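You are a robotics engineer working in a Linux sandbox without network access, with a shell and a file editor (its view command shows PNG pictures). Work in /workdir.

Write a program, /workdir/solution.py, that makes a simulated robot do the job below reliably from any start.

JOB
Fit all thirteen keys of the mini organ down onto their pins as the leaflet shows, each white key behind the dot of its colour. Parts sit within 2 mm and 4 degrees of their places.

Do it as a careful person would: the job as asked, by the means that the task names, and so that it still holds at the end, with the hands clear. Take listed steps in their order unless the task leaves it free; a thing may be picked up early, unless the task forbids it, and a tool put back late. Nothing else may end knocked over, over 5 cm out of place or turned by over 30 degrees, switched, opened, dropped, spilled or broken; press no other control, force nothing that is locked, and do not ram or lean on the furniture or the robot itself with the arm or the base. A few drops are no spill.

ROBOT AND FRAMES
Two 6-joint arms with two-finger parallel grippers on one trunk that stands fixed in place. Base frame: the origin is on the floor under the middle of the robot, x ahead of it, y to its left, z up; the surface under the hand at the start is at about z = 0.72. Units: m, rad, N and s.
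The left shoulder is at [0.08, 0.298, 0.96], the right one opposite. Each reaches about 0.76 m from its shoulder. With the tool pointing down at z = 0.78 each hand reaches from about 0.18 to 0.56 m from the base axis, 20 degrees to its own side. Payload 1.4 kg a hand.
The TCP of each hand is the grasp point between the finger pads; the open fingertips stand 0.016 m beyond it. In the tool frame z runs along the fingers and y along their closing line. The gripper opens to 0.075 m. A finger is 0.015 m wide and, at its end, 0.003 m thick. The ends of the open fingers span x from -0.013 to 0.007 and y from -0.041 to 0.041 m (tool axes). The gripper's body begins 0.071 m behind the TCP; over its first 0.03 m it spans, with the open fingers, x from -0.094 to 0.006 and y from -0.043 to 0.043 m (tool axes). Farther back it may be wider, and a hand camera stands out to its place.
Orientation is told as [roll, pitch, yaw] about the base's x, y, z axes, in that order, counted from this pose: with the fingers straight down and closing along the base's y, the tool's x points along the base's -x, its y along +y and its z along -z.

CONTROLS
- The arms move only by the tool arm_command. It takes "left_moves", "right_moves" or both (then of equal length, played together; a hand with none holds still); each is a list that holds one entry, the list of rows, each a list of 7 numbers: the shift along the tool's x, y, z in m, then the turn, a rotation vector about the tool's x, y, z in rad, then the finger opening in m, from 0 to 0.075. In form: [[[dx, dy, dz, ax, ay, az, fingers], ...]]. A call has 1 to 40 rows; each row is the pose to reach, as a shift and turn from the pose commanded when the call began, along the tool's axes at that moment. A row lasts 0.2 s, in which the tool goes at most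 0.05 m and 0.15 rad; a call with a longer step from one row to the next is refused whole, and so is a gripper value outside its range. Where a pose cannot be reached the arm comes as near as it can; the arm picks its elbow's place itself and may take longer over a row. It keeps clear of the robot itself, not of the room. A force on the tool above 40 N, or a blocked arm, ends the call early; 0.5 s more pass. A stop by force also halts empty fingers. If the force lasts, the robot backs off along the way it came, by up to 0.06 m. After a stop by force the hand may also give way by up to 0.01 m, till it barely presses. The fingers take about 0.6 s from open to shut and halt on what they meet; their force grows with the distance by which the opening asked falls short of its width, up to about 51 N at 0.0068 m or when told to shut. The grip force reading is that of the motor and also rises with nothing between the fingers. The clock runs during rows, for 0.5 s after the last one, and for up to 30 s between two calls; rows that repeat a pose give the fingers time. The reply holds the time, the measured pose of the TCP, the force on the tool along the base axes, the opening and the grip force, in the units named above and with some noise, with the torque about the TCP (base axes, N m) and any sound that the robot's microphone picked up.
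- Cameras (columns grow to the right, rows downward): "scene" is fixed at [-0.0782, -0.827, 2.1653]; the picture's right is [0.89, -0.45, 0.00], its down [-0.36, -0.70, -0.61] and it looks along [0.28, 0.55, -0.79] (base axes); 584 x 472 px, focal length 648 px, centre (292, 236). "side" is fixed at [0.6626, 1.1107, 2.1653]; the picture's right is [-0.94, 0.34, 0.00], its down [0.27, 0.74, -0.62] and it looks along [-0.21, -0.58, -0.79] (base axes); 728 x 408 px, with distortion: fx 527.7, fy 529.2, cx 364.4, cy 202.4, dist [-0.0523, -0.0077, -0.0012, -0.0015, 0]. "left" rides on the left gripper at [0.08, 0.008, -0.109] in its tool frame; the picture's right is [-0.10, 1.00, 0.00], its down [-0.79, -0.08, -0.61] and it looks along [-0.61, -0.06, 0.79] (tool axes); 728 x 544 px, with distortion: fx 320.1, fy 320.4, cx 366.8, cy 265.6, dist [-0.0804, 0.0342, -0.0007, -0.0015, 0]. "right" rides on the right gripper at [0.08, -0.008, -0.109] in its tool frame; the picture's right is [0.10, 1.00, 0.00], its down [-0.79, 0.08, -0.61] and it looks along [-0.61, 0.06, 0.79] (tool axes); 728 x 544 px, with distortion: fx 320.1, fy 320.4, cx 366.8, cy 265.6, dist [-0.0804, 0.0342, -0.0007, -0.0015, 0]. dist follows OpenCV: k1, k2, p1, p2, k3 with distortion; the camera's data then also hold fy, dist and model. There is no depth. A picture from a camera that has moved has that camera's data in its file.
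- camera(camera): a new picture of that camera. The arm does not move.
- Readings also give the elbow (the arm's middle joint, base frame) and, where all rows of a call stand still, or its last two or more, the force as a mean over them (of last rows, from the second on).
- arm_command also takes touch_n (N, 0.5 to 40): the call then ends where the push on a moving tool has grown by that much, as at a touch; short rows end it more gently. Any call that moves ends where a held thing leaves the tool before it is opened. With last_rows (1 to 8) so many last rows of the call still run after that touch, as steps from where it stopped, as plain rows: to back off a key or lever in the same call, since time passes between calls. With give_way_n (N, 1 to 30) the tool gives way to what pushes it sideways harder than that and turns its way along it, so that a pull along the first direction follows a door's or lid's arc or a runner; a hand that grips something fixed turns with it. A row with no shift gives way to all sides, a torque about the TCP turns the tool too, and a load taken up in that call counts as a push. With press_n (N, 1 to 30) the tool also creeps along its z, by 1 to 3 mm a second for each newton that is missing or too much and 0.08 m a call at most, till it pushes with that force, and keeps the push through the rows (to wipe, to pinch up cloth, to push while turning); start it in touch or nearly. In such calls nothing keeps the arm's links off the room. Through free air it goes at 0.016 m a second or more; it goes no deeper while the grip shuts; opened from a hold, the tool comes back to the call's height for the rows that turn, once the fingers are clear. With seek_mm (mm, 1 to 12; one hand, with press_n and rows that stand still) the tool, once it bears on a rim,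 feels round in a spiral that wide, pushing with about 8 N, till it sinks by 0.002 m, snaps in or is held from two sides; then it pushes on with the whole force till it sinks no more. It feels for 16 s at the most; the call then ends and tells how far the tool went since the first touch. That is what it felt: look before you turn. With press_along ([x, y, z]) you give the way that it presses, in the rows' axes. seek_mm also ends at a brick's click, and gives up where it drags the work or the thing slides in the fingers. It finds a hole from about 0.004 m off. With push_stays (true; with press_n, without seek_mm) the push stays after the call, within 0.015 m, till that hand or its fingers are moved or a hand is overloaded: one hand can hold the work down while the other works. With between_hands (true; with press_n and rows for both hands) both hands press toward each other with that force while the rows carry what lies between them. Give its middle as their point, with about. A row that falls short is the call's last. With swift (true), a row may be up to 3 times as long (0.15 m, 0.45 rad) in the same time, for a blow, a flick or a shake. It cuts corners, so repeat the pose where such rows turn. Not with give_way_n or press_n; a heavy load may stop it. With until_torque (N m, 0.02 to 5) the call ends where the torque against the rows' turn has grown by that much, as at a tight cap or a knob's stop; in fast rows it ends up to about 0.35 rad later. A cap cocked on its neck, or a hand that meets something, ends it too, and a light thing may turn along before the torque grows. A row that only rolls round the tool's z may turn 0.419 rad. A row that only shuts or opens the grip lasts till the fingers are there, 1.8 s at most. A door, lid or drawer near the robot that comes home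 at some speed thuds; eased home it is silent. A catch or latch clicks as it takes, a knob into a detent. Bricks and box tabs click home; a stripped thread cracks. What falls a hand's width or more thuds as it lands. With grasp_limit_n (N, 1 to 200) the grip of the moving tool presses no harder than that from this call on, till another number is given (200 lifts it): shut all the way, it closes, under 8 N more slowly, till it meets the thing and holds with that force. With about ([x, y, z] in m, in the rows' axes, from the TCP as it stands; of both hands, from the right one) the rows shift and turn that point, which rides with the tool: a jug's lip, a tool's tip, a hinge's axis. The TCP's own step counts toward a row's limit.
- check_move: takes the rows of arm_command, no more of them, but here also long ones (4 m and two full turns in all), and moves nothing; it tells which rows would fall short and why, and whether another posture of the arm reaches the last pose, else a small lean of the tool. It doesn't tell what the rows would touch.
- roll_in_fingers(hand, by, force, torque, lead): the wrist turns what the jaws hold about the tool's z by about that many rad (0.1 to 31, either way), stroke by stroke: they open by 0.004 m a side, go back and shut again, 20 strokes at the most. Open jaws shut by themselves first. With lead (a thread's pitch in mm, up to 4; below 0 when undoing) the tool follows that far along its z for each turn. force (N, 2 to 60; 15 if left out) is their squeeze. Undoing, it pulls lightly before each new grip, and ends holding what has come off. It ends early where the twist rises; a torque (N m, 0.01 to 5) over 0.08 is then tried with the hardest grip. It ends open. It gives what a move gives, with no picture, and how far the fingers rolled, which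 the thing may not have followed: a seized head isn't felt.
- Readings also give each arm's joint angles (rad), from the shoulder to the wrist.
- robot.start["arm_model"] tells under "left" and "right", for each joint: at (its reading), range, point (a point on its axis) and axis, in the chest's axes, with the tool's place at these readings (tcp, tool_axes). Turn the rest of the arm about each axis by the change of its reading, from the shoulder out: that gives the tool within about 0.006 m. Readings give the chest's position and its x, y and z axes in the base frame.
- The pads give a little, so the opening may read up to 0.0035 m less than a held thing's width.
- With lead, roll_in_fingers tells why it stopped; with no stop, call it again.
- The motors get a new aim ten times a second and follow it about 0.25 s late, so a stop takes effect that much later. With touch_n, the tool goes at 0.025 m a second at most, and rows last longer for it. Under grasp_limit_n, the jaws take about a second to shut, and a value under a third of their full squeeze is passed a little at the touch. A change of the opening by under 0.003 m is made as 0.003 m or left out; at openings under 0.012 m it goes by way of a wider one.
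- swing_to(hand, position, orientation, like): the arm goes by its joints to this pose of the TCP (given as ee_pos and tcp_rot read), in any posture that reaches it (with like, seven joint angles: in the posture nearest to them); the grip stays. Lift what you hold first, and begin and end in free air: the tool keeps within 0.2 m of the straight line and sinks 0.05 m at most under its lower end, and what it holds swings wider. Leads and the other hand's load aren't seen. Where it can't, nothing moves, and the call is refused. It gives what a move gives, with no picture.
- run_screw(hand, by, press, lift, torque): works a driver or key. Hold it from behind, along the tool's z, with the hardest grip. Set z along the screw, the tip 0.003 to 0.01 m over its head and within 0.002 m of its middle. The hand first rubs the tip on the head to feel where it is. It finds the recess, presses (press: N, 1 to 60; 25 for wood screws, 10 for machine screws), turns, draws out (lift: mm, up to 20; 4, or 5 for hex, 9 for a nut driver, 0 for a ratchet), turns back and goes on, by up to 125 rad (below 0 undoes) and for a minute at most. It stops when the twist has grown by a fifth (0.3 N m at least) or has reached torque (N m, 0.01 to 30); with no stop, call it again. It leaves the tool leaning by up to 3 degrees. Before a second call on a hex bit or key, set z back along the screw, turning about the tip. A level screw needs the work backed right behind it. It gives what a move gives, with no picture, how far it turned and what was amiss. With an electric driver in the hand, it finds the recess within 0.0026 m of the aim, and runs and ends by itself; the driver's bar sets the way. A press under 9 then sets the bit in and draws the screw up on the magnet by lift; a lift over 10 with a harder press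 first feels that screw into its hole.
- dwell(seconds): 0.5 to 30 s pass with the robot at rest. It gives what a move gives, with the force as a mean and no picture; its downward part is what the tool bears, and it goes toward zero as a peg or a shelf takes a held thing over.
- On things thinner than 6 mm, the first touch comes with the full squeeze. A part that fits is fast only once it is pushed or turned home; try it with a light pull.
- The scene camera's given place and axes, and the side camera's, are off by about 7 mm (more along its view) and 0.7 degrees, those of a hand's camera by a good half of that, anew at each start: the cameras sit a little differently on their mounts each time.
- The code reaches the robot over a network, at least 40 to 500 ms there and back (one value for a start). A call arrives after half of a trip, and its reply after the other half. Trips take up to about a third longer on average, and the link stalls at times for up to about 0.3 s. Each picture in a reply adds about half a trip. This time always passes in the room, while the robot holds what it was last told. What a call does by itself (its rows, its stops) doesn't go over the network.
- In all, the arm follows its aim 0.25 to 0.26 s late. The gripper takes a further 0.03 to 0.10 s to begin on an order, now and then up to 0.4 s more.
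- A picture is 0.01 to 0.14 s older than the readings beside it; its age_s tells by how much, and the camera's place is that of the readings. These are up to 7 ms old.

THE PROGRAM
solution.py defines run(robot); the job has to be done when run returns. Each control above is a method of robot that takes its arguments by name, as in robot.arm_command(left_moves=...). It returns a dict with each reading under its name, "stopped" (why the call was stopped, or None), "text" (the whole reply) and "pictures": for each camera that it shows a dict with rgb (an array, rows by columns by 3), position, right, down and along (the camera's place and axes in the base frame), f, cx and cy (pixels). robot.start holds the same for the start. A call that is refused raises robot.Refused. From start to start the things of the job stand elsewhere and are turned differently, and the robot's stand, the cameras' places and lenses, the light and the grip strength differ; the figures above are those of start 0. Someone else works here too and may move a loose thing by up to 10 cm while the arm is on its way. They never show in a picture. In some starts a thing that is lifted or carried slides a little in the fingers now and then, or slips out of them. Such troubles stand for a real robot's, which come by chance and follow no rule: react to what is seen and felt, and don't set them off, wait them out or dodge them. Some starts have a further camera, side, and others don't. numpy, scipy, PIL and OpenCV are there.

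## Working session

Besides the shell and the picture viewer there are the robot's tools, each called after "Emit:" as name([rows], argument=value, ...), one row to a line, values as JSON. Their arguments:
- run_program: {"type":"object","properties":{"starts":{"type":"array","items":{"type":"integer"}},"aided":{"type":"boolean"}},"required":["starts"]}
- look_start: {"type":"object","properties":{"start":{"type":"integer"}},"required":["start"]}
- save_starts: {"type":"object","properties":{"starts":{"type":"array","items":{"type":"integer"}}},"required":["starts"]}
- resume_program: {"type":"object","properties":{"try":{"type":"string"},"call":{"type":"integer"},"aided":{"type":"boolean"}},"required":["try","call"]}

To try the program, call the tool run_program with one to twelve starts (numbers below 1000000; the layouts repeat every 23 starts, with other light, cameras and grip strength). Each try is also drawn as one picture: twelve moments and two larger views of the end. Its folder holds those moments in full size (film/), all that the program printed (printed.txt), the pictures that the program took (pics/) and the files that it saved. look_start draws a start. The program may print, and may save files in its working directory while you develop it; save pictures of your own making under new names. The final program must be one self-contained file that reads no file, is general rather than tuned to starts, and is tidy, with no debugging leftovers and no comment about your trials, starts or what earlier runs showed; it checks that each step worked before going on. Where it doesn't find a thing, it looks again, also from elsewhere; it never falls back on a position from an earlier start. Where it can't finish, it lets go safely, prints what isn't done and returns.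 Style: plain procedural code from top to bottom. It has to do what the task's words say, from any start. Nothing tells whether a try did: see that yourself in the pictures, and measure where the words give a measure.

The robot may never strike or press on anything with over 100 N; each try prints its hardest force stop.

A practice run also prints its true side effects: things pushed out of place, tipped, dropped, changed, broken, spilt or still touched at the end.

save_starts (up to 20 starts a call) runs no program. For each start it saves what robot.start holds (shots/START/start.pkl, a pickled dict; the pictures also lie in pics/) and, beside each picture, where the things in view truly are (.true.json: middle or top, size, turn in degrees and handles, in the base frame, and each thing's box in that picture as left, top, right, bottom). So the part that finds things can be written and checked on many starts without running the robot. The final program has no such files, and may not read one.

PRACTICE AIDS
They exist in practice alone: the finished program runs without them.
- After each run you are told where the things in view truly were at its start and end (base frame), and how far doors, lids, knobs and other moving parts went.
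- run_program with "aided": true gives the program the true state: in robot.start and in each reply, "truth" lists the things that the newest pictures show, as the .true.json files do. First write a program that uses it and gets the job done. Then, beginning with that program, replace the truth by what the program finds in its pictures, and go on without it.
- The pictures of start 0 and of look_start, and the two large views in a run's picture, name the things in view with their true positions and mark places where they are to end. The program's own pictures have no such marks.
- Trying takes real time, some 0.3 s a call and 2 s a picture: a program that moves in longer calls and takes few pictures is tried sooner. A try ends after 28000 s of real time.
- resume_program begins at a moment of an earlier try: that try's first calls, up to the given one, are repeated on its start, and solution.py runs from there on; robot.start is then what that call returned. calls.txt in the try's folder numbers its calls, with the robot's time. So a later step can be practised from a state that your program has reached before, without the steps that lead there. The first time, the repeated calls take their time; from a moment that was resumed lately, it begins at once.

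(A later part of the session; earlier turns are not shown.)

```bash
cd /workdir; cat src/e_survey.py
```

```text
# ---------------------------------------------------------------- finding the keys

LYING = spread(4, 4, 1.5, 0.5, 0.4, 5)
TUMBLED = spread(5, 4, 6, 14, 5, 5)
CELL = 3 * MM
# From log red, green and blue to redness, yellowness and brightness.
SHADES = np.array([[1, 0, 1 / 3], [-1, 1, 1 / 3], [0, -1, 1 / 3]])
WHITE_KEYS = [white_key(index) for index in range(len(DOTS))]
SHARP_KEY = sharp_key()
# Places to look at, ahead of and beside the frame's middle, and how far off the fingers stay.
SURVEY_LOOKS = [(-0.17, 0.07, 0.11), (0.05, 0.24, 0.17), (-0.15, 0.25, 0.16)]
FURTHER_LOOKS = [(-0.17, 0.01, 0.10), (-0.17, 0.15, 0.11), (-0.05, 0.2, 0.12), (-0.13, 0.35, 0.13), (0.05, 0.35, 0.13),
                 (0.14, 0.2, 0.15), (-0.24, 0.25, 0.13), (-0.24, 0.08, 0.13)]
NEARBY_LOOKS = [(0.03, 0.0, 0.19), (0.03, 0.07, 0.12), (0.03, -0.07, 0.12), (0.11, 0.0, 0.13), (-0.05, 0.0, 0.13)]


def solids_but(scene, thing):
    """The boxes that make up the frame and the keys, leaving one of them out."""
    return [(other['pose'], corners) for other in [scene['frame'], *scene['keys']]
            if other is not thing and other['pose'] is not None for corners in other['boxes']]


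def loose(keys):
    return [key for key in keys if not key['seated']]


def turned_round(T):
    return T @ pose(turn([0, 0, np.pi]), [0, 0, 0])


def spine(key, T, count=15):
    """Points along the middle of a key; T may be many poses."""
    along = np.linspace(-0.5, 0.5, count)[:, None] * key['length']
    return T[..., None, :2, 3] + along * T[..., None, :2, 0]


def distances(these, those):
    """From each of these points to the nearest of those."""
    return np.linalg.norm(these[..., None, :] - those, axis=-1).min(-1)


def colour_at(view, T, places):
    """Median colour at places on a thing, given in mm; not a number where the picture shows none of them."""
    points = mapped(inverse(view['pose']) @ T, np.array(places) * MM)
    points = points[in_picture(view, points)]
    if len(points) < len(places) / 3:
        return np.full(3, np.nan)
    return np.median(sample(view['image'], project(view, points)[None])[0], axis=0) + 1


def dot_misfits(view, T):
    """How far the dot of the white key at this pose is from each of the eight colours."""
    dot = colour_at(view, T, ring([-51.4, 0, 21], 5.6, ANY, 12)[:, :3] / MM)
    white = colour_at(view, T, [(x, y, 21) for x in (-63, -40) for y in (-7, 7)])
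    colours = np.array([colour for _, colour in DOTS]) / 245
    # Overexposure brightens a dot against its key, and blur makes it paler.
    looks = [pale + (1 - pale) * np.minimum(gain * colours, 256 / white)
             for gain in (1, 1.15, 1.3, 1.5)[:4 if white.max() > 230 else 2] for pale in (0, 0.1, 0.2, 0.3)]
    return np.linalg.norm(looks - dot / white, axis=2).min(0)


def looks_black(view, T):
    """Whether the top of a sharp at this pose is dark, and greyer than the desk around it."""
    top = np.log([colour_at(view, T, [(x + d, 0, 32.2) for d in (-4, 0, 4)]) for x in (-28, -12, 4, 20, 35)])
    top = top[~np.isnan(top[:, 0])] - np.log(colour_at(view, T, ring([0, 0, 0], 62, ANY, 40)[:, :3] / MM))
    return len(top) >= 3 and 0.03 < np.sort(top @ GREY)[1] < 0.65 and top.mean(1).max() < 0.85


def open_desk(view, frame, yaws):
    """Poses on the desk around the frame that the camera is near to and has in its picture."""
    x, y = frame['pose'][:2, 3]
    poses = desk_poses(np.arange(x - 0.38, x + 0.3, 4 * MM), np.arange(y - 0.5, y + 0.5, 4 * MM), [0.0])
    points = mapped(inverse(view['pose']), poses[:, :3, 3] + [0, 0, 0.02])
    keep = (np.linalg.norm(points, axis=1) < 0.45) & in_picture(view, points)
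    keep &= np.abs(mapped(inverse(frame['pose']), poses[:, :3, 3])).max(1) > 0.105
    return (poses[keep, None] @ desk_poses([0.0], [0.0], yaws) @ shift(z=-DESK)).reshape(-1, 4, 4)


def note_sighting(keys, key, view, T, quality):
    """Take this as where the key lies, unless a better sighting speaks against it."""
    score = 1 + quality - np.linalg.norm(T[:3, 3] - view['pose'][:3, 3])
    rivals = [other for other in loose(keys) if other['pose'] is not None
              and distances(spine(key, T), spine(other, other['pose'], 40)).min() < 9 * MM]
    if key['sharp']:
        spare = [other for other in rivals if other['sharp']] or [other for other in loose(keys) if other['sharp']]
        key = min(spare, key=lambda other: other['score'])
    if all(score > other['score'] for other in rivals + [key]):
        for other in rivals:
            other.update(pose=None, score=0.0)
        key.update(pose=T, score=score)


def note_white_key(view, T, keys):
    """Tell by its dot and its outline which white key lies at this pose."""
    misfits, sightings = dot_misfits(view, T), []
    for key in loose(keys[:len(DOTS)]):
        if misfits[key['index']] < min(0.3, misfits.min() + 0.15):
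            result = search(view, key['edges'], levelled(T), LYING / [2, 2, 1, 1, 1, 2], tries=1)
            if result['support'] > 0.7 and result['count'] > 55:
                sightings.append((result['support'] - misfits[key['index']], key, result['pose']))
    if sightings:
        quality, key, T = max(sightings, key=lambda sighting: sighting[0])
        note_sighting(keys, key, view, T, quality)


def spot_white_keys(view, frame, keys):
    edges = WHITE_KEYS[1]['edges']
    head, to_head = edges[edges[:, 0] < -19 * MM], shift(-45 * MM)
    poses = open_desk(view, frame, np.arange(0, 360, 12) * DEG)
    for T in peaks(poses, rate(view, placed_edges(head[::3], inverse(to_head)), poses, 3.5 * MM), 0.015, 24):
        result = search(view, head, T @ inverse(to_head), LYING, tries=1)
        if result['support'] > 0.6:
            note_white_key(view, result['pose'], keys)


def sharps_at(keys, T):
    return [key for key in loose(keys) if key['sharp'] and key['pose'] is not None
            and np.linalg.norm(key['pose'][:3, 3] - T[:3, 3]) < 12 * MM]


def spot_sharps(view, frame, keys):
    """Note the sharps that show. Which way round each lies is settled by all its sightings together."""
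    edges, poses = SHARP_KEY['edges'], open_desk(view, frame, np.arange(0, 180, 8) * DEG)
    for T in peaks(poses, rate(view, edges[::3], poses, 3 * MM), 0.012, 30):
        T = levelled(search(view, edges, T, LYING * [2, 1, 1, 1, 1, 1], tries=1)['pose'])
        ways = [search(view, edges, way, LYING / [2, 2, 1, 1, 1, 2.5], tries=1) for way in (T, turned_round(T))]
        best = max(ways, key=merit_of)
        if best['support'] > 0.5 and best['count'] > 45 and looks_black(view, best['pose']):
            lead = merit_of(ways[0]) - merit_of(ways[1])
            lead += sum(key['lead'] * key['pose'][:3, 0] @ T[:3, 0] for key in sharps_at(keys, T))
            note_sighting(keys, SHARP_KEY, view, ways[int(lead < 0)]['pose'], best['support'])
            for key in sharps_at(keys, T):
                agrees = lead * key['pose'][:3, 0] @ T[:3, 0] >= 0
                key.update(pose=key['pose'] if agrees else turned_round(key['pose']), lead=abs(lead))


def shown_at(view, image, points):
    """The values of an image made from this view, at points given in the base frame."""
    pixels = project(view, mapped(inverse(view['pose']), points)).round().astype(int)
    u, v = np.moveaxis(np.clip(pixels, 0, np.array(view['clear'].shape[::-1]) - 1), -1, 0)
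    return image[v, u]


def note_bare_desk(view, scene):
    """Learn the desk's colour in this view; vote for the cells that show in it, and against the others."""
    cells = scene['cells'].reshape(-1, 3)
    points = mapped(inverse(view['pose']), cells)
    seen = in_picture(view, points) & (np.linalg.norm(points, axis=1) < 0.45)
    x, y, _ = mapped(inverse(scene['frame']['pose']), cells).T
    mostly_desk = seen & (np.abs(x + 0.06) < 0.18) & (np.abs(y) < 0.32) & (np.maximum(np.abs(x), np.abs(y)) > 0.12)
    view['shades'] = np.log(cv2.GaussianBlur(view['image'], (0, 0), 1.2) + 4) @ SHADES
    if mostly_desk.sum() < 1000:
        view['shades'] -= np.median(view['shades'], axis=(0, 1))
        return
    view['shades'] -= np.median(shown_at(view, view['shades'], cells[mostly_desk]), axis=0)
    shades = shown_at(view, view['shades'], cells)
    bare = np.all((shades > [-0.11, -0.2, -1.0]) & (shades < [0.2, 0.3, 0.6]), axis=1)
    scene['votes'] += (seen * np.where(bare, 1, -0.6)).reshape(scene['votes'].shape)


def nearer_hand(scene, place):
    return min(scene['hands'], key=lambda hand: np.linalg.norm(hand['pivots'][0][:2] - place) + 0.06 * hand['parked'])


def look_down(scene, place, distance):
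    """A view of a place on the desk from the nearer hand, or None if that cannot get there."""
    hand = nearer_hand(scene, place)
    goal = viewpoint(hand, [*place, DESK], distance, pitch=0.15)
    view = look_from(hand, goal, opening=0.0)
    if view:
        note_bare_desk(view, scene)
    return view


def spot_upright(scene, view):
    """Note the keys that stand upright on the desk."""
    frame, keys = scene['frame'], scene['keys']
    if view and loose(keys[:len(DOTS)]):
        spot_white_keys(view, frame, keys)
    if view and loose(keys[len(DOTS):]):
        spot_sharps(view, frame, keys)
    log('survey', ' '.join('%s%.2f' % (key['name'][:3], key['score']) for key in keys if key['pose'] is not None and not key['seated']))


def around_frame(scene, looks):
    middle = scene['frame']['pose'][:2, 3]
    return [(middle + [x, side * y], distance) for side in (-1, 1) for x, y, distance in looks]


def survey(scene):
    """Find the keys, and map the desk around them."""
    x, y = scene['frame']['pose'][:2, 3]
    xs, ys = np.arange(x - 0.3, x + 0.2, CELL), np.arange(y - 0.45, y + 0.45, CELL)
    scene['cells'] = desk_poses(xs, ys, [0.0])[:, :3, 3].reshape(len(xs), len(ys), 3)
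    scene['votes'] = np.zeros((len(xs), len(ys)))
    for place, distance in around_frame(scene, SURVEY_LOOKS):
        spot_upright(scene, look_down(scene, place, distance))
    for place, distance in around_frame(scene, FURTHER_LOOKS[:4]):
        if any(key['pose'] is None for key in scene['keys']):
            spot_upright(scene, look_down(scene, place, distance))
    # The floor can pass for desk, so nothing nearer than the nearest key counts as desk.
    front = min([x - 0.1] + [spine(key, key['pose'])[:, 0].min() for key in scene['keys'] if key['pose'] is not None])
    scene['votes'][xs < front - 0.01] = -np.inf


# ---------------------------------------------------------------- finding what has moved or fallen

def cell_index(scene, points):
    index = ((points - scene['cells'][0, 0, :2]) / CELL).round().astype(int)
    return tuple(np.moveaxis(np.clip(index, 0, np.array(scene['votes'].shape) - 1), -1, 0))


def relief(scene, key):
    """How high the other things stand over each cell of the desk."""
    heights = np.zeros(scene['votes'].shape)
    for place, corners in solids_but(scene, key) + [(scene['frame']['pose'], box(-103, 103, -109, 109, 23))]:
        inside = mapped(inverse(place), scene['cells'])[..., :2]
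        covered = np.all((inside > corners[0, :2] - CELL / 2) & (inside < corners[1, :2] + CELL / 2), axis=2)
        heights[covered] = np.maximum(heights[covered], place[2, 3] + corners[1, 2] - DESK)
    return heights


def resting_poses(scene, key, place):
    """Poses around a place in which the key would rest on the desk or across what stands there."""
    steps = np.arange(-0.11, 0.11, 4.5 * MM)
    poses = desk_poses(place[0] + steps, place[1] + steps, np.arange(0, 360, 9) * DEG)
    under = cv2.dilate(relief(scene, key), np.ones((3, 3)))[cell_index(scene, spine(key, poses, 12))]
    slopes = np.arange(-6, 7) * 0.07
    along = np.linspace(-0.5, 0.5, 12) * key['length']
    heights = np.array([(under - slope * along).max(1) for slope in slopes])
    poses[:, 2, 3] += heights.min(0)
    poses[:, :3, :3] = poses[:, :3, :3] @ np.array([turn([0, -np.arctan(slope), 0]) for slope in slopes])[heights.argmin(0)]
    return poses


def is_possible(scene, key, T):
    """Whether the key, at this pose, would be over the desk and outside all other things."""
    core = mapped(T, [(x, (low[1] + high[1]) / 2, z) for low, high in key['boxes']
                      for x in np.linspace(low[0] + 6 * MM, high[0] - 6 * MM, 6) for z in (5 * MM, high[2] - 5 * MM)])
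    inside, margin = core[:, 2] < DESK, np.array([2, 2, 0]) * MM
    for place, corners in solids_but(scene, key) + [(scene['frame']['pose'], box(-103, 103, -109, 109, 14))]:
        local = mapped(inverse(place), core)
        inside |= np.all((local > corners[0] - margin) & (local < corners[1] + margin), axis=1)
    return inside.sum() < 2


def slate_in(scene, view):
    """Mask of the pixels that have the dark grey of a sharp, leaving out the frame's panel and the known sharps."""
    slate = np.uint8(np.all(view['shades'] < [-0.04, -0.09, 0.2], axis=2))
    for thing in [scene['frame'], *scene['keys'][len(DOTS):]]:
        if thing['pose'] is not None:
            low, high = thing['boxes'][-1]
            top = [(x, y, high[2]) for x in (low[0], high[0]) for y in (low[1], high[1])]
            corners = project(view, mapped(inverse(view['pose']) @ thing['pose'], top)).astype(np.int32)
            cv2.fillConvexPoly(slate, cv2.convexHull(corners), 0)
    return slate


def judged(views, key, result, solids):
    """The fit, with less support for a sharp the less of it shows dark grey."""
    if not key['sharp']:
        return result
    faces = np.c_[key['all_edges'][:, :3] - 4 * MM * key['all_edges'][:, 6:9], key['all_edges'][:, 3:]]
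    points = mapped(result['pose'], faces[:, :3])
    slate = [shown_at(view, view['slate'], points[visible(view, faces, result['pose'], solids)]) for view in views]
    return {**result, 'support': result['support'] * 1.7 * np.mean(np.concatenate([[0], *slate]))}


def spot_fallen(scene, key, view, poses):
    """The likeliest ways for the key to lie, on any of its faces, near any of these poses."""
    poses, solids = poses[in_picture(view, mapped(inverse(view['pose']), poses[:, :3, 3]))], solids_but(scene, key)
    if key['sharp']:
        middles = [(poses @ shift(x, 0, z))[:, :3, 3] for z in (12 * MM, 30 * MM) for x in (-25 * MM, 0, 25 * MM)]
        view['slate'] = slate_in(scene, view)
        poses = poses[shown_at(view, view['slate'], middles).sum(0) > 2]
    edges = key['all_edges'].copy()
    edges[~edges[:, 12:].any(1), 12:] = SLATE if key['sharp'] else WHITE
    rolls = [rolled_over(key, quarters) for quarters in range(4)]
    shapes = [placed_edges(edges, roll) for roll in rolls]
    scores = [rate(view, shape[shape[:, 11] > 0.5][::2], poses, 3.5 * MM) for shape in shapes[:2]]
    best = []
    for T in peaks(poses, np.max(scores, axis=0), 0.018, 12, arm=0.05):
        fits = []
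        for roll, shape in zip(rolls, shapes):
            for way in (T, turned_round(T)):
                result = search(view, shape, way, TUMBLED, solids, tries=1)
                if is_possible(scene, key, result['pose'] @ roll):
                    fits.append(judged([view], key, {**result, 'pose': result['pose'] @ roll}, solids))
        best += sorted(fits, key=merit_of)[-2:]
    return [result['pose'] for result in sorted(best, key=merit_of)[-10:]]


def fit_views(views, edges, T, solids):
    """Like fit, for several views together."""
    for leeway, reaches in ((TUMBLED / 2, (7, 4, 3)), (TUMBLED / 4, (4, 3, 2)), (spread(1.5, 1.5, 1.5, 1, 0.7, 0.7), (3, 2, 2))):
        fits = [fit(view, edges, T, leeway, solids, reaches=reaches) for view in views]
        firmness = [result['support'] ** 2 * result['firmness'] for result in fits]
        pull = sum(weight @ untwist(inverse(T) @ result['pose']) for weight, result in zip(firmness, fits))
        T = T @ twist(np.linalg.solve(sum(firmness) + np.diag(1 / TUMBLED ** 2), pull))
    count = sum(result['count'] for result in fits)
    return dict(pose=T, count=count, support=sum(map(merit_of, fits)) / max(count, 1))


def twins(key, T):
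    """The eight poses in which the key would take up much the same room."""
    middle = shift(z=key['height'] / 2)
    return [T @ middle @ pose(turn([0, 0, yaw]) @ turn([roll, 0, 0]), [0, 0, 0]) @ inverse(middle)
            for yaw in (0, np.pi) for roll in np.arange(4) * np.pi / 2]


def best_in_views(scene, key, views, guesses):
    """The pose of the key that all the views bear out best, starting from these guesses; None if there is no good one."""
    solids = solids_but(scene, key)
    fits = [judged(views, key, fit_views(views, key['all_edges'], T, solids), solids) for T in guesses]
    log('NOTE fallen', ['%.2f/%d' % (f['support'], f['count']) for f in sorted(fits, key=lambda f: -merit_of(f) * f['support'])[:4]])
    fits = [result for result in fits if result['support'] > 0.59 and result['count'] > 90 and is_possible(scene, key, result['pose'])]
    return max(fits, key=lambda result: merit_of(result) * result['support'], default=dict(pose=None))['pose']


def note_attitude(scene, key, T):
    """Take the key to be at this pose: on its pins, upright on the desk, or fallen with some face uppermost."""
    key.update(pose=T, score=3.0)
    offset = mapped(inverse(scene['frame']['pose'] @ key['seat']) @ T, key['pins']) - key['pins']
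    if np.all(np.abs(offset) < np.array([5, 4, 9]) * MM) and tilt_of(T) < 12 * DEG:
        key['seated'] = True
        return
    key.update(min((described(key, quarters) for quarters in range(4)),
                   key=lambda way: tilt_of(way['pose']) + 0.3 * (way['quarters'] > 0)))
    log('NOTE lies', key['quarters'], key['pose'][:3, 3] * 1e3, Rotation.from_matrix(key['pose'][:3, :3]).as_euler('xyz', degrees=True))
    if not is_fallen(key):
        key['pose'] = levelled(key['pose'])


def look_closely(scene, key, place):
    """Look at a place from several sides for a key that may lie there in any attitude."""
    views = list(filter(None, [look_down(scene, place + [x, y], distance) for x, y, distance in NEARBY_LOOKS]))
    poses = resting_poses(scene, key, place)
    guesses = [T for view in views for T in spot_fallen(scene, key, view, poses)] + [scene['frame']['pose'] @ key['seat']]
    T = best_in_views(scene, key, views, guesses) if views else None
    T = None if T is None else best_in_views(scene, key, views, twins(key, T))
    if T is not None:
        return note_attitude(scene, key, T)
    for view in views:
        spot_upright(scene, view)


def lose_sight(key):
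    key.update(described(key, 0), last_pose=key['pose'], pose=None, score=0.0, lead=0.0, barred=(), seated=False)


def find_key(scene, key):
    """Look closely where the key was last, then all over the desk, then closely farther out; tells whether it showed."""
    for other in scene['keys']:
        other['score'] *= 0.9
    last = scene['frame']['pose'] @ shift(-0.12) if key['last_pose'] is None else key['last_pose']
    if key['last_pose'] is not None:
        look_closely(scene, key, last[:2, 3])
    for place, distance in around_frame(scene, SURVEY_LOOKS + FURTHER_LOOKS):
        if key['pose'] is None:
            spot_upright(scene, look_down(scene, place, distance))
    for offset in ((-0.05, 0), (0, 0.13), (0, -0.13), (0.08, 0)):
        if key['pose'] is None:
            look_closely(scene, key, last[:2, 3] + offset)
    return key['pose'] is not None


def organ_edges(scene):
    """The edges of the frame and of the keys that are in it."""
    seated = [placed_edges(key['edges_in_frame'], key['seat']) for key in scene['keys'] if key['seated']]
    return np.vstack([scene['frame']['edges'], *seated])


def note_frame(scene, T):
    scene['frame'].update(pose=T, lost=False)
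    for key in scene['keys']:
        if key['seated']:
            key['pose'] = T @ key['seat']


def find_frame(scene):
    """Look for the frame from higher up, around where it was."""
    old = scene['frame']['pose']
    steps, edges = np.arange(-0.12, 0.12, 0.005), organ_edges(scene)
    poses = desk_poses(old[0, 3] + steps, old[1, 3] + steps[::2], yaw_of(old) + np.arange(-30, 31, 6) * DEG)
    for x, y, distance in NEARBY_LOOKS:
        hand = next((hand for hand in scene['hands'] if not hand['parked']), scene['hands'][0])
        view = look_from(hand, viewpoint(hand, mapped(old, [x - 0.05, y, 0.02]), distance))
        if view is None:
            continue
        solids = [(key['pose'], corners) for key in scene['keys'] if key['seated'] for corners in key['boxes']]
        result = spot_frame(view, edges[unhidden(view, mapped(old, edges[:, :3]), solids)], poses)
        if result:
            return note_frame(scene, result['pose'])
    raise Trouble('the key frame is nowhere to be seen')
```

```bash
cd /workdir; cat src/f_plan.py src/z_run.py
```

```text
# ---------------------------------------------------------------- choosing a hand, a grip and a place

PAD_WIDTH = 14 * MM
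# A hand gains reach by leaning outward and by taking the key nearer to its end; it keeps off the
# shelf by leaning inward. All of that is awkward, as is a straight elbow. The measure is rad of lean.
LEANS = np.arange(-0.4, 0.71, 0.05)
GRIP_COSTS = (0, 0.25, 0.35, 0.2, 0.3)
CROWDED_COST = 0.12
AMPLE_GAP = 15
STRAIN_COST = 0.6
EASY_ENOUGH = 0.6
MEETING_PLACE = [0.38, 0.0, 0.86]


def crowded_places(scene, key, T):
    """Places along a key, at this pose, where something else is in the way of a finger, and how near that is in mm."""
    places = [(x, side, gap) for x in np.arange(-0.5, 0.5, 0.02) * key['length'] for side in (0, 1) for gap in range(3, AMPLE_GAP, 3)]
    points = [(x, section(key, x)[side] + (2 * side - 1) * gap * MM, section(key, x)[2] - key['grip_depth']) for x, side, gap in places]
    taken = np.zeros(len(points), bool)
    for place, corners in solids_but(scene, key):
        inside = mapped(inverse(place) @ T, points)
        taken |= np.all((inside > corners[0]) & (inside < corners[1]), axis=1)
    return [(x, gap) for (x, _, gap), is_taken in zip(places, taken) if is_taken]


def pad_middle(grip):
    return mapped(grip, [-PAD_WIDTH / 2, 0, 0])[0]


def finger_gap(crowded, grip):
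    """The room for the fingers beside the key at this grip, in mm."""
    middle = pad_middle(grip)
    return min((gap for x, gap in crowded if abs(x - middle) < 11 * MM), default=AMPLE_GAP)


def is_backwards(grip):
    return bool(grip[0, 0] > 0)


def grip_at(key, x, lean, backwards):
    """Pose of the fingertips, in the key's frame, that holds it by the top of its sides."""
    right, left, top = section(key, x)
    depth = key['grip_depth'] - PAD_WIDTH * np.sin(max(-lean, 0))
    return tool_pose([x, (right + left) / 2, top - depth], -lean, np.pi * backwards)


def grips_for(key, backwards):
    """The grips to choose from, with their costs; easiest first."""
    grips = []
    for lean in LEANS:
        choices = len(key['grips']) if key['crowded'] else 2 if lean > 0.1 else 1
        for x, extra in zip(key['grips'][:choices], GRIP_COSTS):
            grip = grip_at(key, 2 * key['balance'] - x if backwards else x, lean, backwards)
            grips.append((abs(lean) + extra + CROWDED_COST * (AMPLE_GAP - finger_gap(key['crowded'], grip)), grip))
    return sorted(grips, key=lambda grip: grip[0])


def easiest_grip(hand, key, poses, backwards=False):
    """How awkward it is at best for the hand to hold the key at, and over, all these poses, and that grip."""
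    best = np.inf, None
    for cost, grip in grips_for(key, backwards):
        worst = 0
        for goal in (shift(z=height) @ T @ grip for height in (0, 0.05) for T in poses):
            if cost + worst < best[0]:
                worst = max(worst, STRAIN_COST * strain(hand, goal))
        if cost + worst < best[0]:
            best = cost + worst, grip
    return best


def rough_cost(hand, these, those, backwards=False):
    """An estimate of that for many pairs of poses, from the least and the most lean that each allows."""
    least, most = -np.inf, np.inf
    for poses in (these, those):
        arm, heading = poses[..., :2, 3] - hand['pivots'][0][:2], poses[..., :2, 0] * (-1 if backwards else 1)
        distance = np.linalg.norm(arm, axis=-1)
        facing = (heading * arm).sum(-1) / distance
        outward = np.minimum((distance - 0.46) / (0.25 * np.maximum(facing, 0.01)), 5)
        least = np.maximum(least, np.where((facing > -0.25) & (distance > 0.17), outward, 5))
        most = np.minimum(most, np.interp(poses[..., 0, 3] - 0.09 * heading[..., 0], [0.18, 0.2, 0.25], [-0.2, 0, 0.9]))
    return np.maximum(np.maximum(least, -most), 0) + 3 * np.maximum(least - most, 0)


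def meeting_pose(hand, backwards):
    """Where a hand holds out a key for the other to take. Each leans to its own side, so the key gains a quarter turn."""
    return pose(turn([-hand['side'] * 45 * DEG, 0, 0]) @ turn([0, 0, np.pi * backwards]), MEETING_PLACE)


def quarters_when_passed(key, hand, backwards):
    return (key['quarters'] + hand['side'] * (1 if backwards else -1)) % 4


def goals_for(scene, key):
    """Ways to go on with a key: a hand, whether it takes the key backwards, and the pose to bring it to."""
    if key['quarters'] == 0:
        return [(hand, False, scene['frame']['pose'] @ key['seat']) for hand in scene['hands']]
    return [(hand, backwards, meeting_pose(hand, backwards)) for hand in scene['hands'] for backwards in (False, True)
            if quarters_when_passed(key, hand, backwards) != 2]


def easiest_way(scene, key, T):
    """The cost, the hand and the grip with which the key would best go on from this pose."""
    ways = [(hand, *easiest_grip(hand, key, [T, goal], backwards)) for hand, backwards, goal in goals_for(scene, key)]
    hand, cost, grip = min(ways, key=lambda way: way[1])
    return cost, hand, grip


def mark_vacated(scene, key):
    near = distances(scene['cells'][..., :2], spine(key, key['pose'])) < 22 * MM
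    scene['votes'][near & np.isfinite(scene['votes'])] = 2


def free_spots(scene, key):
    """Poses on bare desk at which the key can be laid, and how awkward it would be to go on from each."""
    cells, frame = scene['cells'], scene['frame']
    free = scene['votes'] > 0
    for place, corners in solids_but(scene, key) + [(frame['pose'], box(-110, 110, -112, 112, 0))]:
        inside = mapped(inverse(place), cells)[..., :2]
        free &= ~np.all((inside > corners[0, :2] - CELL / 2) & (inside < corners[1, :2] + CELL / 2), axis=2)
    room = cv2.distanceTransform(np.pad(free, 1).astype(np.uint8), cv2.DIST_L2, 5)[1:-1, 1:-1] * CELL
    spots = desk_poses(cells[::3, 0, 0], cells[0, ::3, 1], np.arange(0, 360, 12) * DEG)
    room = room[cell_index(scene, spine(key, spots, 12))].min(1) - (8 * MM if key['sharp'] and key['quarters'] % 2 else 0)
    spots, room = spots[room > 21 * MM], room[room > 21 * MM]
    onward = np.min([rough_cost(hand, spots, goal, backwards) for hand, backwards, goal in goals_for(scene, key)], axis=0)
    way = np.linalg.norm(spots[:, :3, 3] - key['pose'][:3, 3], axis=1)
    return spots, onward + 12 * np.maximum(36 * MM - room, 0) + 0.3 * way


def way_out(scene, key, grip):
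    """A pose close by to which a hemmed-in key can slide and where the fingers fit beside it, if there is one."""
    right, left, top = section(key, grip[0, 3])
    sideways = (0, -20, 20) if top < 1.2 * (left - right) else (0,)
    slides = sorted(((x, y) for x in (0, -20, 20, -45, 45) for y in sideways), key=np.linalg.norm)[1:]
    for x, y in slides:
        path = [key['pose'] @ shift(share * x * MM, share * y * MM) for share in (0.5, 1)]
        crowded = crowded_places(scene, key, path[-1])
        on_desk_top = np.mean(scene['votes'][cell_index(scene, spine(key, path[-1]))] > 0) > 0.6
        if on_desk_top and all(is_possible(scene, key, T) for T in path) and any(
                finger_gap(crowded, grip_at(key, place, 0, False)) > 9 for place in key['grips']):
            return path[-1]
    return None


def plan_move(scene, key):
    """The hand and the grip for a key, and a spot to lay it at first if it had better not go straight to its goal."""
    mark_vacated(scene, key)
    key['crowded'] = [*crowded_places(scene, key, key['pose']), *((x, 3) for x in key['barred'])]
    cost, *direct = easiest_way(scene, key, key['pose'])
    if cost > EASY_ENOUGH:
        spots, onward = free_spots(scene, key)
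        ways = [(hand, backwards) for hand in scene['hands'] for backwards in (False, True)
                if easiest_grip(hand, key, [key['pose']], backwards)[0] < cost - 0.1]
        costs = np.array([onward + 0.5 * rough_cost(hand, spots, key['pose'], backwards) for hand, backwards in ways])
        for _ in range(40):
            if costs.min(initial=np.inf) >= cost + 0.4:
                break
            way, index = np.unravel_index(costs.argmin(), costs.shape)
            (hand, backwards), spot = ways[way], spots[index]
            there, grip = easiest_grip(hand, key, [key['pose'], spot], backwards)
            if there < cost - 0.1 and easiest_way(scene, key, spot)[0] < cost - 0.1:
                return hand, grip, spot
            costs[way, np.abs((spots - spot)[:, :2] @ np.diag([0.1, 0, 0, 1])).max((1, 2)) < 0.025] = np.inf
    if cost == np.inf:
        lose_sight(key)
        raise Trouble(f'no hand can take the {key["name"]} to its seat')
    return *direct, None


def make_scene(robot):
    left, right = make_hand(robot, 'left'), make_hand(robot, 'right')
    left['partner'], right['partner'] = right, left
    keys = [white_key(index) for index in range(len(DOTS))] + [sharp_key() for _ in SHARP_PLACES]
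    return dict(hands=[left, right], frame=key_frame(), keys=keys)


def prepare(scene):
    for hand in scene['hands']:
        calibrate(hand, scene['frame'])
    survey(scene)


def fit_all(scene):
    """The white keys from the left, then the sharps from the left."""
    whites, sharps = scene['keys'][:len(DOTS)], scene['keys'][len(DOTS):]
    for key in loose(whites):
        fit_key(scene, key)
    for place in SHARP_PLACES[5 - len(loose(sharps)):]:
        key = max(loose(sharps), key=lambda key: -np.inf if key['pose'] is None else key['pose'][1, 3])
        key['seat'] = shift(8.5 * MM, place * MM, FELT_TOP * MM)
        fit_key(scene, key)


def withdraw(scene):
    """Lay down whatever is still held and take both hands away."""
    for _ in range(4):
        try:
            free_hands(scene)
            for hand in scene['hands']:
                park(hand)
            return
        except Trouble as trouble:
            print(f'While withdrawing: {trouble}.')
            scene['frame']['lost'] = False


def run(robot):
    scene = make_scene(robot)
    try:
        prepare(scene)
        fit_all(scene)
    except Trouble as trouble:
        print(f'Giving up: {trouble}.')
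    withdraw(scene)
    left_over = [key['name'] for key in scene['keys'] if not key['home']]
    print('Not fitted: ' + ', '.join(left_over) + '.' if left_over else 'All thirteen keys are down on their pins.')
```

```bash
cd /workdir; cat src/g_work.py; cat devhook.py; cat x3.py
```

```text
# ---------------------------------------------------------------- handling keys

CARRY_HEIGHT = 0.08
SLID = spread(2.5, 0.4, 1.2, 0.8, 2, 0.4)
SLID_FAR = spread(7, 0.5, 3, 1.2, 9, 0.5)
NUDGED = spread(0.8, 0.3, 0.8, 0.3, 1.2, 0.3)
ASKEW = spread(0, 0, 1, 2, 1.5, 0)
# Aims beside a key's seat, tried in turn. Most are a little forward, since the back panel is close.
AIMS = np.array([(-0.7, 0), (-0.7, 0), (-1.7, 0), (0.4, 0), (-0.7, -0.9), (-0.7, 0.9)]) * MM


def settle(hand, goal, tolerance, tries=7):
    """Repeat a move until the arm is there, to so many mm along the goal's axes; tells whether nothing held it up."""
    held_up = 0
    for attempt in range(tries):
        move(hand, goal, step=3 * MM)
        miss = turn([0, 0, -tool_angles(goal)[2]]) @ (tip_pose(hand)[:3, 3] - goal[:3, 3])
        held_up = held_up + 1 if miss[2] > 3.3 * MM else 0
        if held_up > 2 or miss[2] > 8 * MM or np.all(np.abs(miss) < np.array(tolerance) * MM * 1.1 ** attempt):
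            break
    return not held_up


def is_holding(hand):
    return hand['key'] is not None and hand['gap'] > 6 * MM


def resight(scene, hand, key, leeway):
    """Make sure that the key still lies where it was seen, and measure its pose from here."""
    view, edges, fallen = look(hand), key['edges'], is_fallen(key)
    if fallen:
        edges, leeway = placed_edges(key['all_edges'], rolled_over(key, key['quarters'])), leeway * 0.6 + ASKEW
    result = search(view, edges, key['pose'], leeway, solids_but(scene, key))
    if fallen:
        found = result['support'] > 0.4
    elif key['sharp']:
        found = result['support'] > (0.42 if looks_black(view, result['pose']) else 0.52)
    else:
        misfits = dot_misfits(view, result['pose'])
        log('dot', key['index'], misfits)
        found = result['support'] > 0.7 and not misfits[key['index']] > 0.15 + 2 * misfits.min()
    log('NOTE resight' if fallen else 'resight', key['name'], found, '%.2f %d' % (result['support'], result['count']), mmdeg(inverse(key['pose']) @ result['pose']))
    if not found or result['count'] < 25:
        lose_sight(key)
        raise Trouble(f'the {key["name"]} is not where it was')
    key['pose'] = result['pose']


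def watch_held(hand, view, edges, grip, closely=False):
    """How the key sits in the fingers, as the picture shows it. Unless watched closely, it may have slid far."""
    tip = view['pose'] @ hand['tip']
    expected = tip @ inverse(grip)
    result = search(view, edges, expected, NUDGED if closely else SLID, tries=1 if closely else 4)
    if not closely:
        slid = search(view, edges, expected, SLID_FAR, tries=16)
        if merit_of(slid) > 1.15 * merit_of(result) + 2:
            log('NOTE slid far', merit_of(slid), merit_of(result))
            result = slid
    log('held', '%.2f %d' % (result['support'], result['count']), mmdeg(inverse(expected) @ result['pose']))
    return inverse(result['pose']) @ tip


def watch_frame(scene, view):
    """Measure where the frame is as this camera sees it."""
    frame = scene['frame']
    result = search(view, organ_edges(scene), frame['pose'], spread(2, 2.5, 1.5, 0.3, 0.3, 0.4), solids_but(scene, frame), tries=2)
    log('frame', '%.2f %d' % (result['support'], result['count']), mmdeg(inverse(frame['pose']) @ result['pose']))
    if result['support'] < 0.5:
        frame['lost'] = True
        raise Trouble('the key frame is not where it was')
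    note_frame(scene, result['pose'])


def peering(hand, goal):
    """The pose, leaning inward as far as it takes for the camera to see past the shelf."""
    roll, pitch, yaw = tool_angles(goal)
    for lean in np.arange(pitch, 0.5, 0.05):
        leaning = tool_pose(goal[:3, 3], lean, yaw, roll)
        q = joints_for(hand, leaning)
        if q is None:
            break
        goal = leaning
        if mapped(chain_pose(hand, q)[0], hand['mount'][:3, 3])[0] > SHELF_FRONT + 14 * MM:
            break
    return goal


def width_at(key, grip):
    right, left, _ = section(key, grip[0, 3])
    return left - right


def close_on(hand, key, grip):
    """Shut the fingers on a key, if they have got round it; gives the grip that they have on it."""
    taken, width = inverse(key['pose']) @ tip_pose(hand), width_at(key, grip)
    log('at grip', mmdeg(taken @ inverse(grip)))
    if taken[2, 3] > grip[2, 3] + 2.5 * MM:
        key['barred'] += (pad_middle(grip),)
        raise Trouble(f'the fingers do not get down beside the {key["name"]}')
    set_fingers(hand, 0.0)
    log('shut', rd(hand))
    if not -3.5 * MM < hand['gap'] - width < 2 * MM:
        set_fingers(hand, width + 12 * MM)
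        return None
    return shift(taken[0, 3] - grip[0, 3], 0, taken[2, 3] - grip[2, 3]) @ grip


def pick(scene, hand, key, grip):
    """Look at the key from ever nearer, take it and lift it."""
    def over(height):
        return within_reach(hand, key['pose'] @ shift(z=height) @ grip)

    room = 6 if finger_gap(key['crowded'], grip) < AMPLE_GAP else 10 if key['sharp'] else 14
    travel(hand, peering(hand, over(0.05)), opening=width_at(key, grip) + room * MM)
    resight(scene, hand, key, spread(5, 5, 2, 0.4, 0.4, 4))
    move(hand, peering(hand, over(key['grip_depth'] + 12 * MM)), step=0.01)
    resight(scene, hand, key, spread(2, 2, 1, 0.2, 0.2, 1.5))
    if settle(hand, over(key['grip_depth'] + 3 * MM), (3, 1.8, 3)):
        settle(hand, over(0), (3, 2.5, 1.2))
    grip = close_on(hand, key, grip)
    if grip is None:
        lose_sight(key)
        raise Trouble(f'the fingers missed the {key["name"]}')
    hand['key'], hand['grip'], key['barred'] = key, grip, ()
    raise_to(hand, CARRY_HEIGHT + key['pose'][2, 3] - DESK)


def slide(hand, key, grip, spot):
    """Press lightly on top of a key with the shut fingers, and draw it over the desk."""
    start, end = (T @ shift(z=key['grip_depth']) @ grip for T in (key['pose'], spot))
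    travel(hand, within_reach(hand, shift(z=25 * MM) @ start), opening=0.0)
    settle(hand, within_reach(hand, shift(z=5 * MM) @ start), (3, 2, 3))
    move(hand, *(within_reach(hand, shift(z=-5 * MM) @ T) for T in (start, end)), step=3 * MM, touching=True)
    key['pose'] = spot
    lose_sight(key)


def hand_over(giver):
    """Pass the held key to the other hand, which takes it by its other two faces, toward its other end."""
    key, taker, backwards = giver['key'], giver['partner'], is_backwards(giver['grip'])
    travel(giver, meeting_pose(giver, backwards) @ giver['grip'], CARRY_HEIGHT + 0.04)
    giver['grip'] = watch_held(giver, look(giver), key['edges'], giver['grip'])
    key['pose'] = tip_pose(giver) @ inverse(giver['grip'])
    turned = described(key, quarters_when_passed(key, giver, backwards))
    lean = np.clip(-tool_angles(giver['grip'])[1], 0, 0.4)
    grip = grip_at(turned, giver['grip'][0, 3] - np.copysign(45 * MM, pad_middle(giver['grip'])), lean, backwards)
    taker['parked'] = False
    move(taker, turned['pose'] @ shift(z=0.09) @ grip, opening=width_at(turned, grip) + 20 * MM)
    for height, leeway in ((0.04, spread(4, 4, 4, 2, 2, 2)), (0.02, spread(1.5, 1.5, 1.5, 1, 1, 1))):
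        move(taker, turned['pose'] @ shift(z=height) @ grip, step=0.01)
        edges = placed_edges(key['all_edges'], rolled_over(key, turned['quarters']))
        result = search(look(taker), edges, turned['pose'], leeway)
        log('NOTE passing', '%.2f %d' % (result['support'], result['count']), mmdeg(inverse(turned['pose']) @ result['pose']))
        turned['pose'] = result['pose']
    settle(taker, turned['pose'] @ grip, (3, 1.5, 1.5))
    grip = close_on(taker, turned, grip)
    if grip is None:
        raise Trouble(f'the {taker["name"]} hand missed the {key["name"]}')
    key.update(turned)
    giver['key'], taker['key'], taker['grip'] = None, key, grip
    set_fingers(giver, giver['gap'] + 20 * MM)
    move(giver, within_reach(giver, tip_pose(giver) @ shift(z=-0.06)), step=0.01)


def let_go(hand, room):
    key, hand['key'] = hand['key'], None
    key['pose'] = tip_pose(hand) @ inverse(hand['grip'])
    set_fingers(hand, hand['gap'] + room)


def lay_down(hand, spot):
    key = hand['key']
    travel(hand, shift(z=0.04) @ spot @ hand['grip'], CARRY_HEIGHT)
    hand['grip'] = watch_held(hand, look(hand), key['edges'], hand['grip'])
    move(hand, shift(z=8 * MM) @ spot @ hand['grip'], step=8 * MM)
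    move(hand, shift(z=-4 * MM) @ spot @ hand['grip'], step=2 * MM, touching=True)
    let_go(hand, 11 * MM)
    log('laid', mmdeg(inverse(spot) @ key['pose']))
    key['pose'] = levelled(key['pose'])
    raise_to(hand, 0.06)


def lower_at(scene, hand, aim):
    """Lower the held key by small steps, steering by the camera; tells whether both pins got well inside it."""
    key, frame = hand['key'], scene['frame']
    seat = key['seat'] @ key['seeming']
    # A sharp is first held over the fronts of the white keys, against which it shows well.
    forward = (22 - 30 * tool_angles(hand['grip'])[1]) * MM if key['sharp'] else 0
    travel(hand, within_reach(hand, frame['pose'] @ shift(-forward, 0, 40 * MM) @ seat @ hand['grip']), CARRY_HEIGHT)
    view = look(hand)
    grip = hand['grip'] = watch_held(hand, view, key['edges_in_frame'], hand['grip'])
    asked, stalls = 40 * MM, 0
    for _ in range(14):
        if not is_holding(hand):
            raise Trouble(f'the {key["name"]} slipped out')
        key['pose'] = view['pose'] @ hand['tip'] @ inverse(grip)
        watch_frame(scene, view)
        offset = inverse(frame['pose'] @ seat) @ key['pose']
        holes = mapped(offset, key['pins']) - key['pins']
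        height, aside = holes[:, 2].max(), np.abs(holes[:, :2] - aim).max()
        log('    key at', mmdeg(inverse(frame['pose'] @ key['seat']) @ key['pose']), 'asked %.1f' % (asked * 1e3), rd(hand), tru(key))
        stalls = stalls + 1 if asked < 24 * MM and height > asked + 3.5 * MM else 0
        if height < 9.5 * MM or (stalls > 1 and height < 12.5 * MM):
            return True
        if stalls > (0 if height > 14 * MM and aside > 2 * MM else 1 if height > 13.5 * MM else 2):
            break
        if height > 30 * MM or (height > 22.5 * MM and aside > 1.4 * MM):
            heights = [max(height, 26 * MM), 26 * MM]
        else:
            heights = [height + 0.5 * MM, height - 7 * MM]
        asked = heights[-1]
        place = aim if height > 13 * MM else holes[:, :2].mean(0)
        goals = [within_reach(hand, frame['pose'] @ shift(*place, z) @ seat @ grip) for z in heights]
        move(hand, *goals, step=(4 if height > 30 * MM else 1.7) * MM, touching=asked < 24 * MM)
        view = look(hand)
        if not key['sharp']:
            grip = watch_held(hand, view, key['edges'], grip, closely=True)
    log('NOTE blocked')
    move(hand, within_reach(hand, shift(z=20 * MM) @ tip_pose(hand)), step=5 * MM, touching=True)
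    return False


def set_on_pins(scene, hand):
    key = hand['key']
    if not any(lower_at(scene, hand, aim) for aim in AIMS):
        if key['sharp']:
            hand['grip'] = turned_round(np.eye(4)) @ hand['grip']
        raise Trouble(f'the {key["name"]} does not go onto its pins')
    let_go(hand, 6.5 * MM)
    key['seated'] = True
    move(hand, within_reach(hand, shift(z=key['grip_depth'] + 8 * MM) @ tip_pose(hand)), step=6 * MM)


def pressing_pose(hand, frame, key):
    """Where the fingertips touch a seated key, in the frame: as near to the middle of its pins as they reach."""
    for x in key['pins'][:, 0].mean() - np.arange(0, 0.05, 0.01):
        for lean in LEANS[LEANS > 0.09]:
            touch = key['seat'] @ shift(z=key['grip_depth']) @ grip_at(key, x, lean, False)
            if all(strain(hand, shift(z=z) @ frame['pose'] @ touch) < 0.2 for z in (-0.012, 0.018)):
                return touch
    return touch


def press_home(scene, hand, key):
    """Press on the key with the shut fingers; where they come to rest tells whether it is down."""
    frame = scene['frame']
    touch = pressing_pose(hand, frame, key)
    travel(hand, within_reach(hand, shift(z=20 * MM) @ frame['pose'] @ touch), height=0.055, opening=0.0)
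    settle(hand, within_reach(hand, shift(z=7 * MM) @ frame['pose'] @ touch), (4, 2, 4), tries=3)
    for push in (6 * MM, 12 * MM, 20 * MM):
        move(hand, within_reach(hand, shift(z=-push) @ frame['pose'] @ touch), step=2 * MM, touching=True)
        key['pose'] = frame['pose'] @ key['seat']
        watch_frame(scene, look(hand))
        rest = (inverse(frame['pose']) @ tip_pose(hand))[:3, 3] - touch[:3, 3]
        log('pressed', rest * 1e3, rd(hand))
        if rest[2] < 1.3 * MM:
            break
    raise_to(hand, 0.075)
    if not -2.5 * MM < rest[2] < 1.3 * MM:
        lose_sight(key)
        raise Trouble(f'the {key["name"]} is not down on its pins')
    key['home'] = True


def put_aside(scene, hand):
    """Lay the held key on the nearest bare spot that this grip can reach."""
    key = hand['key']
    spots, costs = free_spots(scene, key)
    costs += rough_cost(hand, spots, spots, is_backwards(hand['grip']))
    for spot in spots[np.argsort(costs)[:3000:5]]:
        if all(reachable(hand, shift(z=height) @ spot @ hand['grip']) for height in (0, 0.04)):
            return lay_down(hand, spot)
    raise Trouble(f'there is no room to lay down the {key["name"]}')


def free_hands(scene):
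    """After a failed step, get the hands up and empty."""
    for hand in scene['hands']:
        if hand['key'] is not None:
            hand['key']['pose'] = tip_pose(hand) @ inverse(hand['grip'])
            if not is_holding(hand):
                lose_sight(hand['key'])
                hand['key'] = None
        elif hand['opening'] == 0 and hand['gap'] > 6 * MM:
            set_fingers(hand, min(hand['gap'] + 12 * MM, 0.075))
        raise_to(hand, 0.075)
    for hand in scene['hands']:
        if scene['frame']['lost'] and not hand['parked']:
            find_frame(scene)
        if hand['key'] is not None:
            put_aside(scene, hand)


def bring_on(scene, key):
    """Take the key one stage further: to a handier spot, onto another of its faces, or onto its pins and home."""
    if key['seated']:
        return press_home(scene, nearer_hand(scene, key['pose'][:2, 3]), key)
    hand, grip, spot = plan_move(scene, key)
    log('=====', key['name'], hand['name'], 'pitch %.2f x %d' % (tool_angles(grip)[1], grip[0, 3] * 1e3), 'back' * int(grip[0, 0] > 0), '' if spot is None else ('->', spot[:2, 3], int(yaw_of(spot) / DEG)), 'NOTE crowded %d' % finger_gap(key['crowded'], grip) * (len(key['crowded']) > 0), 'NOTE fallen' * int(is_fallen(key)))
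    freer = way_out(scene, key, grip) if finger_gap(key['crowded'], grip) < 9 else None
    if freer is not None:
        log('NOTE slide', mmdeg(inverse(key['pose']) @ freer))
        return slide(hand, key, grip, freer)
    pick(scene, hand, key, grip)
    if spot is not None:
        lay_down(hand, spot)
    elif key['quarters']:
        hand_over(hand)
        put_aside(scene, hand['partner'])
    else:
        set_on_pins(scene, hand)
        press_home(scene, hand, key)


def fit_key(scene, key):
    """Bring one key to its seat, going back as far as it takes whenever a step fails."""
    for _ in range(16):
        try:
            free_hands(scene)
            if key['pose'] is None and not find_key(scene, key):
                break
            bring_on(scene, key)
        except Trouble as trouble:
            log('TROUBLE', trouble)
        if key['home']:
            return
    raise Trouble(f'the {key["name"]} is ' + ('nowhere to be seen' if key['pose'] is None else 'not in its place'))


# ======== development hooks
import pickle,sys,time,traceback,glob,json,os
np.set_printoptions(precision=2,suppress=True,linewidth=200)
LOG=open('log.txt','w',buffering=1);DEV=dict(n=0,t0=time.time(),truth=None,calls=0,scene=None)
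def log(*a): print('[%d]'%DEV['calls'],*a,file=LOG)
def mmdeg(T): return untwist(T)/[MM,MM,MM,DEG,DEG,DEG]
def strip(scene):
    ks=scene['keys'];ix=lambda k:None if k is None else [i for i,x in enumerate(ks) if x is k][0]
    return dict(hands=[{**{k:a for k,a in h.items() if k not in('robot','partner')},'key':ix(h['key'])} for h in scene['hands']],frame=scene['frame']['pose'],
        keys=[{k:a for k,a in t.items() if k in('pose','seat','score','last_pose','seated','home','quarters','fallen','lead')} for t in ks])
_look=look
def look(hand):
    v=_look(hand)
    pickle.dump(dict(name=hand['name'],scene=strip(DEV['scene']),truth=DEV['truth']),open('v%04d.pkl'%DEV['calls'],'wb'))
    return v
KNOWN={}
def monitor():
    held=[h['key']['name'] for h in DEV['scene']['hands'] if h['key'] is not None]
    for t in DEV['truth'] or []:
        if 'size' not in t or not ('key' in t['name']): continue
        x=np.r_[t['centre'],t['yaw']/1000,t.get('tilt',0)/1000];L=KNOWN.setdefault(t['name'],[])
        if not any(np.abs(x-y).max()<.0035 for y in L):
            if L and DEV['calls']>DEV.get('quiet',0) and not(t['name'] in held and x[2]>.74 and x[4]<.006) and not(t['name']=='sharp key' and DEV['calls']<75) and not(x[4]<.002 and x[2]>.744 and abs(x[3]+.09)<.002): log('SEEN',t['name'],t['centre'],t['yaw'],'tilt',t.get('tilt'),'prev',(L[-1]*1000).round())
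            L.append(x)
class Spy:
    def __init__(s,r): s.r=r;s.start=r.start;s.Refused=r.Refused
    def camera(s,camera):
        o=s.r.camera(camera=camera);DEV['truth']=o.get('truth');DEV['calls']+=1;monitor();return o
    def __getattr__(s,k):
        def f(**kw):
            DEV['calls']+=1;o=getattr(s.r,k)(**kw);DEV['last']=o
            odd=[k for k in o if not k.startswith(('left_','right_','chest')) and 'allow a turn' not in k and k not in('clock','text','stopped','pictures','truth','arm_model','stops so far') and not k.startswith('stopped in')]
            if odd: log('ODD',{k:str(o[k])[:200] for k in odd})
            if o.get('stopped'): log('STOP',o['stopped'])
            return o
        return f
def rd(h):
    L=DEV['last'];n=h['name'];return 'F %s gap %.1f'%(L[n+'_contact_force'],h['gap']*1e3)
def tru(key):
    th=DEV['truth']
    if not th: return ''
    th=[t for t in (th['things'] if isinstance(th,dict) else th) if 'size' in t]
    f=[t for t in th if t['name']=='key frame'];k=[t for t in th if t['name']==key['name']]
    if f: DEV['tf']=f[0]
    if 'tf' not in DEV or not k: return ''
    tp=lambda t,dz:pose(turn([0,0,np.radians(t['yaw']+90)]),np.array(t['centre'])-[0,0,dz])
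    F=tp(DEV['tf'],DEV['tf']['centre'][2]-DESK);mine=inverse(DEV['scene']['frame']['pose'])@key['pose']
    K=min((inverse(F)@tp(t,key['height']/2) for t in k),key=lambda K:np.linalg.norm(K[:3,3]-mine[:3,3]))
    return 'ERR '+str(np.r_[(mine[:3,3]-K[:3,3])*1e3,(yaw_of(mine)-yaw_of(K))/DEG].round(1))
_make_scene=make_scene
def make_scene(robot):
    DEV['scene']=_make_scene(robot);return DEV['scene']
_ns=note_sight
def note_sight(hand,frame,sights,view,result):
    log('cal',hand['name'],'%.2f %d'%(result['support'],result['count']),mmdeg(inverse(frame['pose'])@result['pose']));_ns(hand,frame,sights,view,result)
_fit_key=fit_key
def fit_key(scene,key):
    h=[h for h in scene['hands'] if not h['parked']] or scene['hands']
    if 'CHECKPOINTS' in globals(): send(h[0],[[0.0]*6+[float(h[0]['opening'])]])
    pickle.dump({**strip(scene),'cells':scene['cells'],'votes':scene['votes']},open('state%04d.pkl'%DEV['calls'],'wb'));log('STATE',key['name'],'%.0fs'%(time.time()-DEV['t0']))
    _fit_key(scene,key)
def restore(robot,d,n):
    st=pickle.load(open('/workdir/runs/%s/state%04d.pkl'%(d,n),'rb'));DEV['calls']=n;DEV['quiet']=n+8
    keys=[white_key(i) for i in range(8)]+[sharp_key() for _ in range(5)]
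    for k,x in zip(keys,st['keys']): k.update({a:b for a,b in x.items() if a!='seat' or k['sharp']})
    hs=st['hands'];hs[0]['partner']=hs[1];hs[1]['partner']=hs[0]
    for h in hs: h['robot']=robot;note_reading(h,robot.start)
    frame=key_frame();frame['pose']=st['frame']
    DEV['scene']=dict(hands=hs,frame=frame,keys=keys,cells=st['cells'],votes=st['votes']);return DEV['scene']
_run=run
def run(robot):
    global make_scene,prepare
    robot=Spy(robot)
    if 'RESUME' in globals():
        make_scene=lambda r:restore(r,*RESUME);prepare=lambda s:None
    try: _run(robot)
    except Exception: log(traceback.format_exc());raise
    log('END',sum(k['home'] for k in DEV['scene']['keys']),'seated','%.0fs'%(time.time()-DEV['t0']))
# dev: drop keys on purpose on the way to their seats
_lower_at=lower_at;DROPPED=set();RNG=np.random.default_rng(SEED)
def lower_at(scene,hand,aim):
    key=hand['key'];i=[j for j,k in enumerate(scene['keys']) if k is key][0];n=sum(k['home'] for k in scene['keys'])
    if n in WHICH and n not in DROPPED:
        DROPPED.add(n);mode=RNG.choice(MODES)
        end=scene['frame']['pose']@shift(0,0,.04)@key['seat']@hand['grip']
        if mode=='low':
            travel(hand,within_reach(hand,end),CARRY_HEIGHT);move(hand,within_reach(hand,shift(z=-RNG.uniform(.005,.018))@end),step=.004)
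        else:
            line=straight_line(hand,tip_pose(hand),end,.01);T=line[int(RNG.uniform(0,1)*len(line))].copy();T[2,3]=max(T[2,3],DESK+CARRY_HEIGHT)
            if mode=='roll': T=T@pose(turn([RNG.choice([-1,1])*RNG.uniform(.3,.7),0,0]),[0,0,0])
            move(hand,within_reach(hand,T))
        set_fingers(hand,hand['gap']+.008);move(hand,within_reach(hand,shift(z=.03)@tip_pose(hand)));set_fingers(hand,0.0)
        raise Trouble('INJECTED drop '+mode)
    return _lower_at(scene,hand,aim)
```

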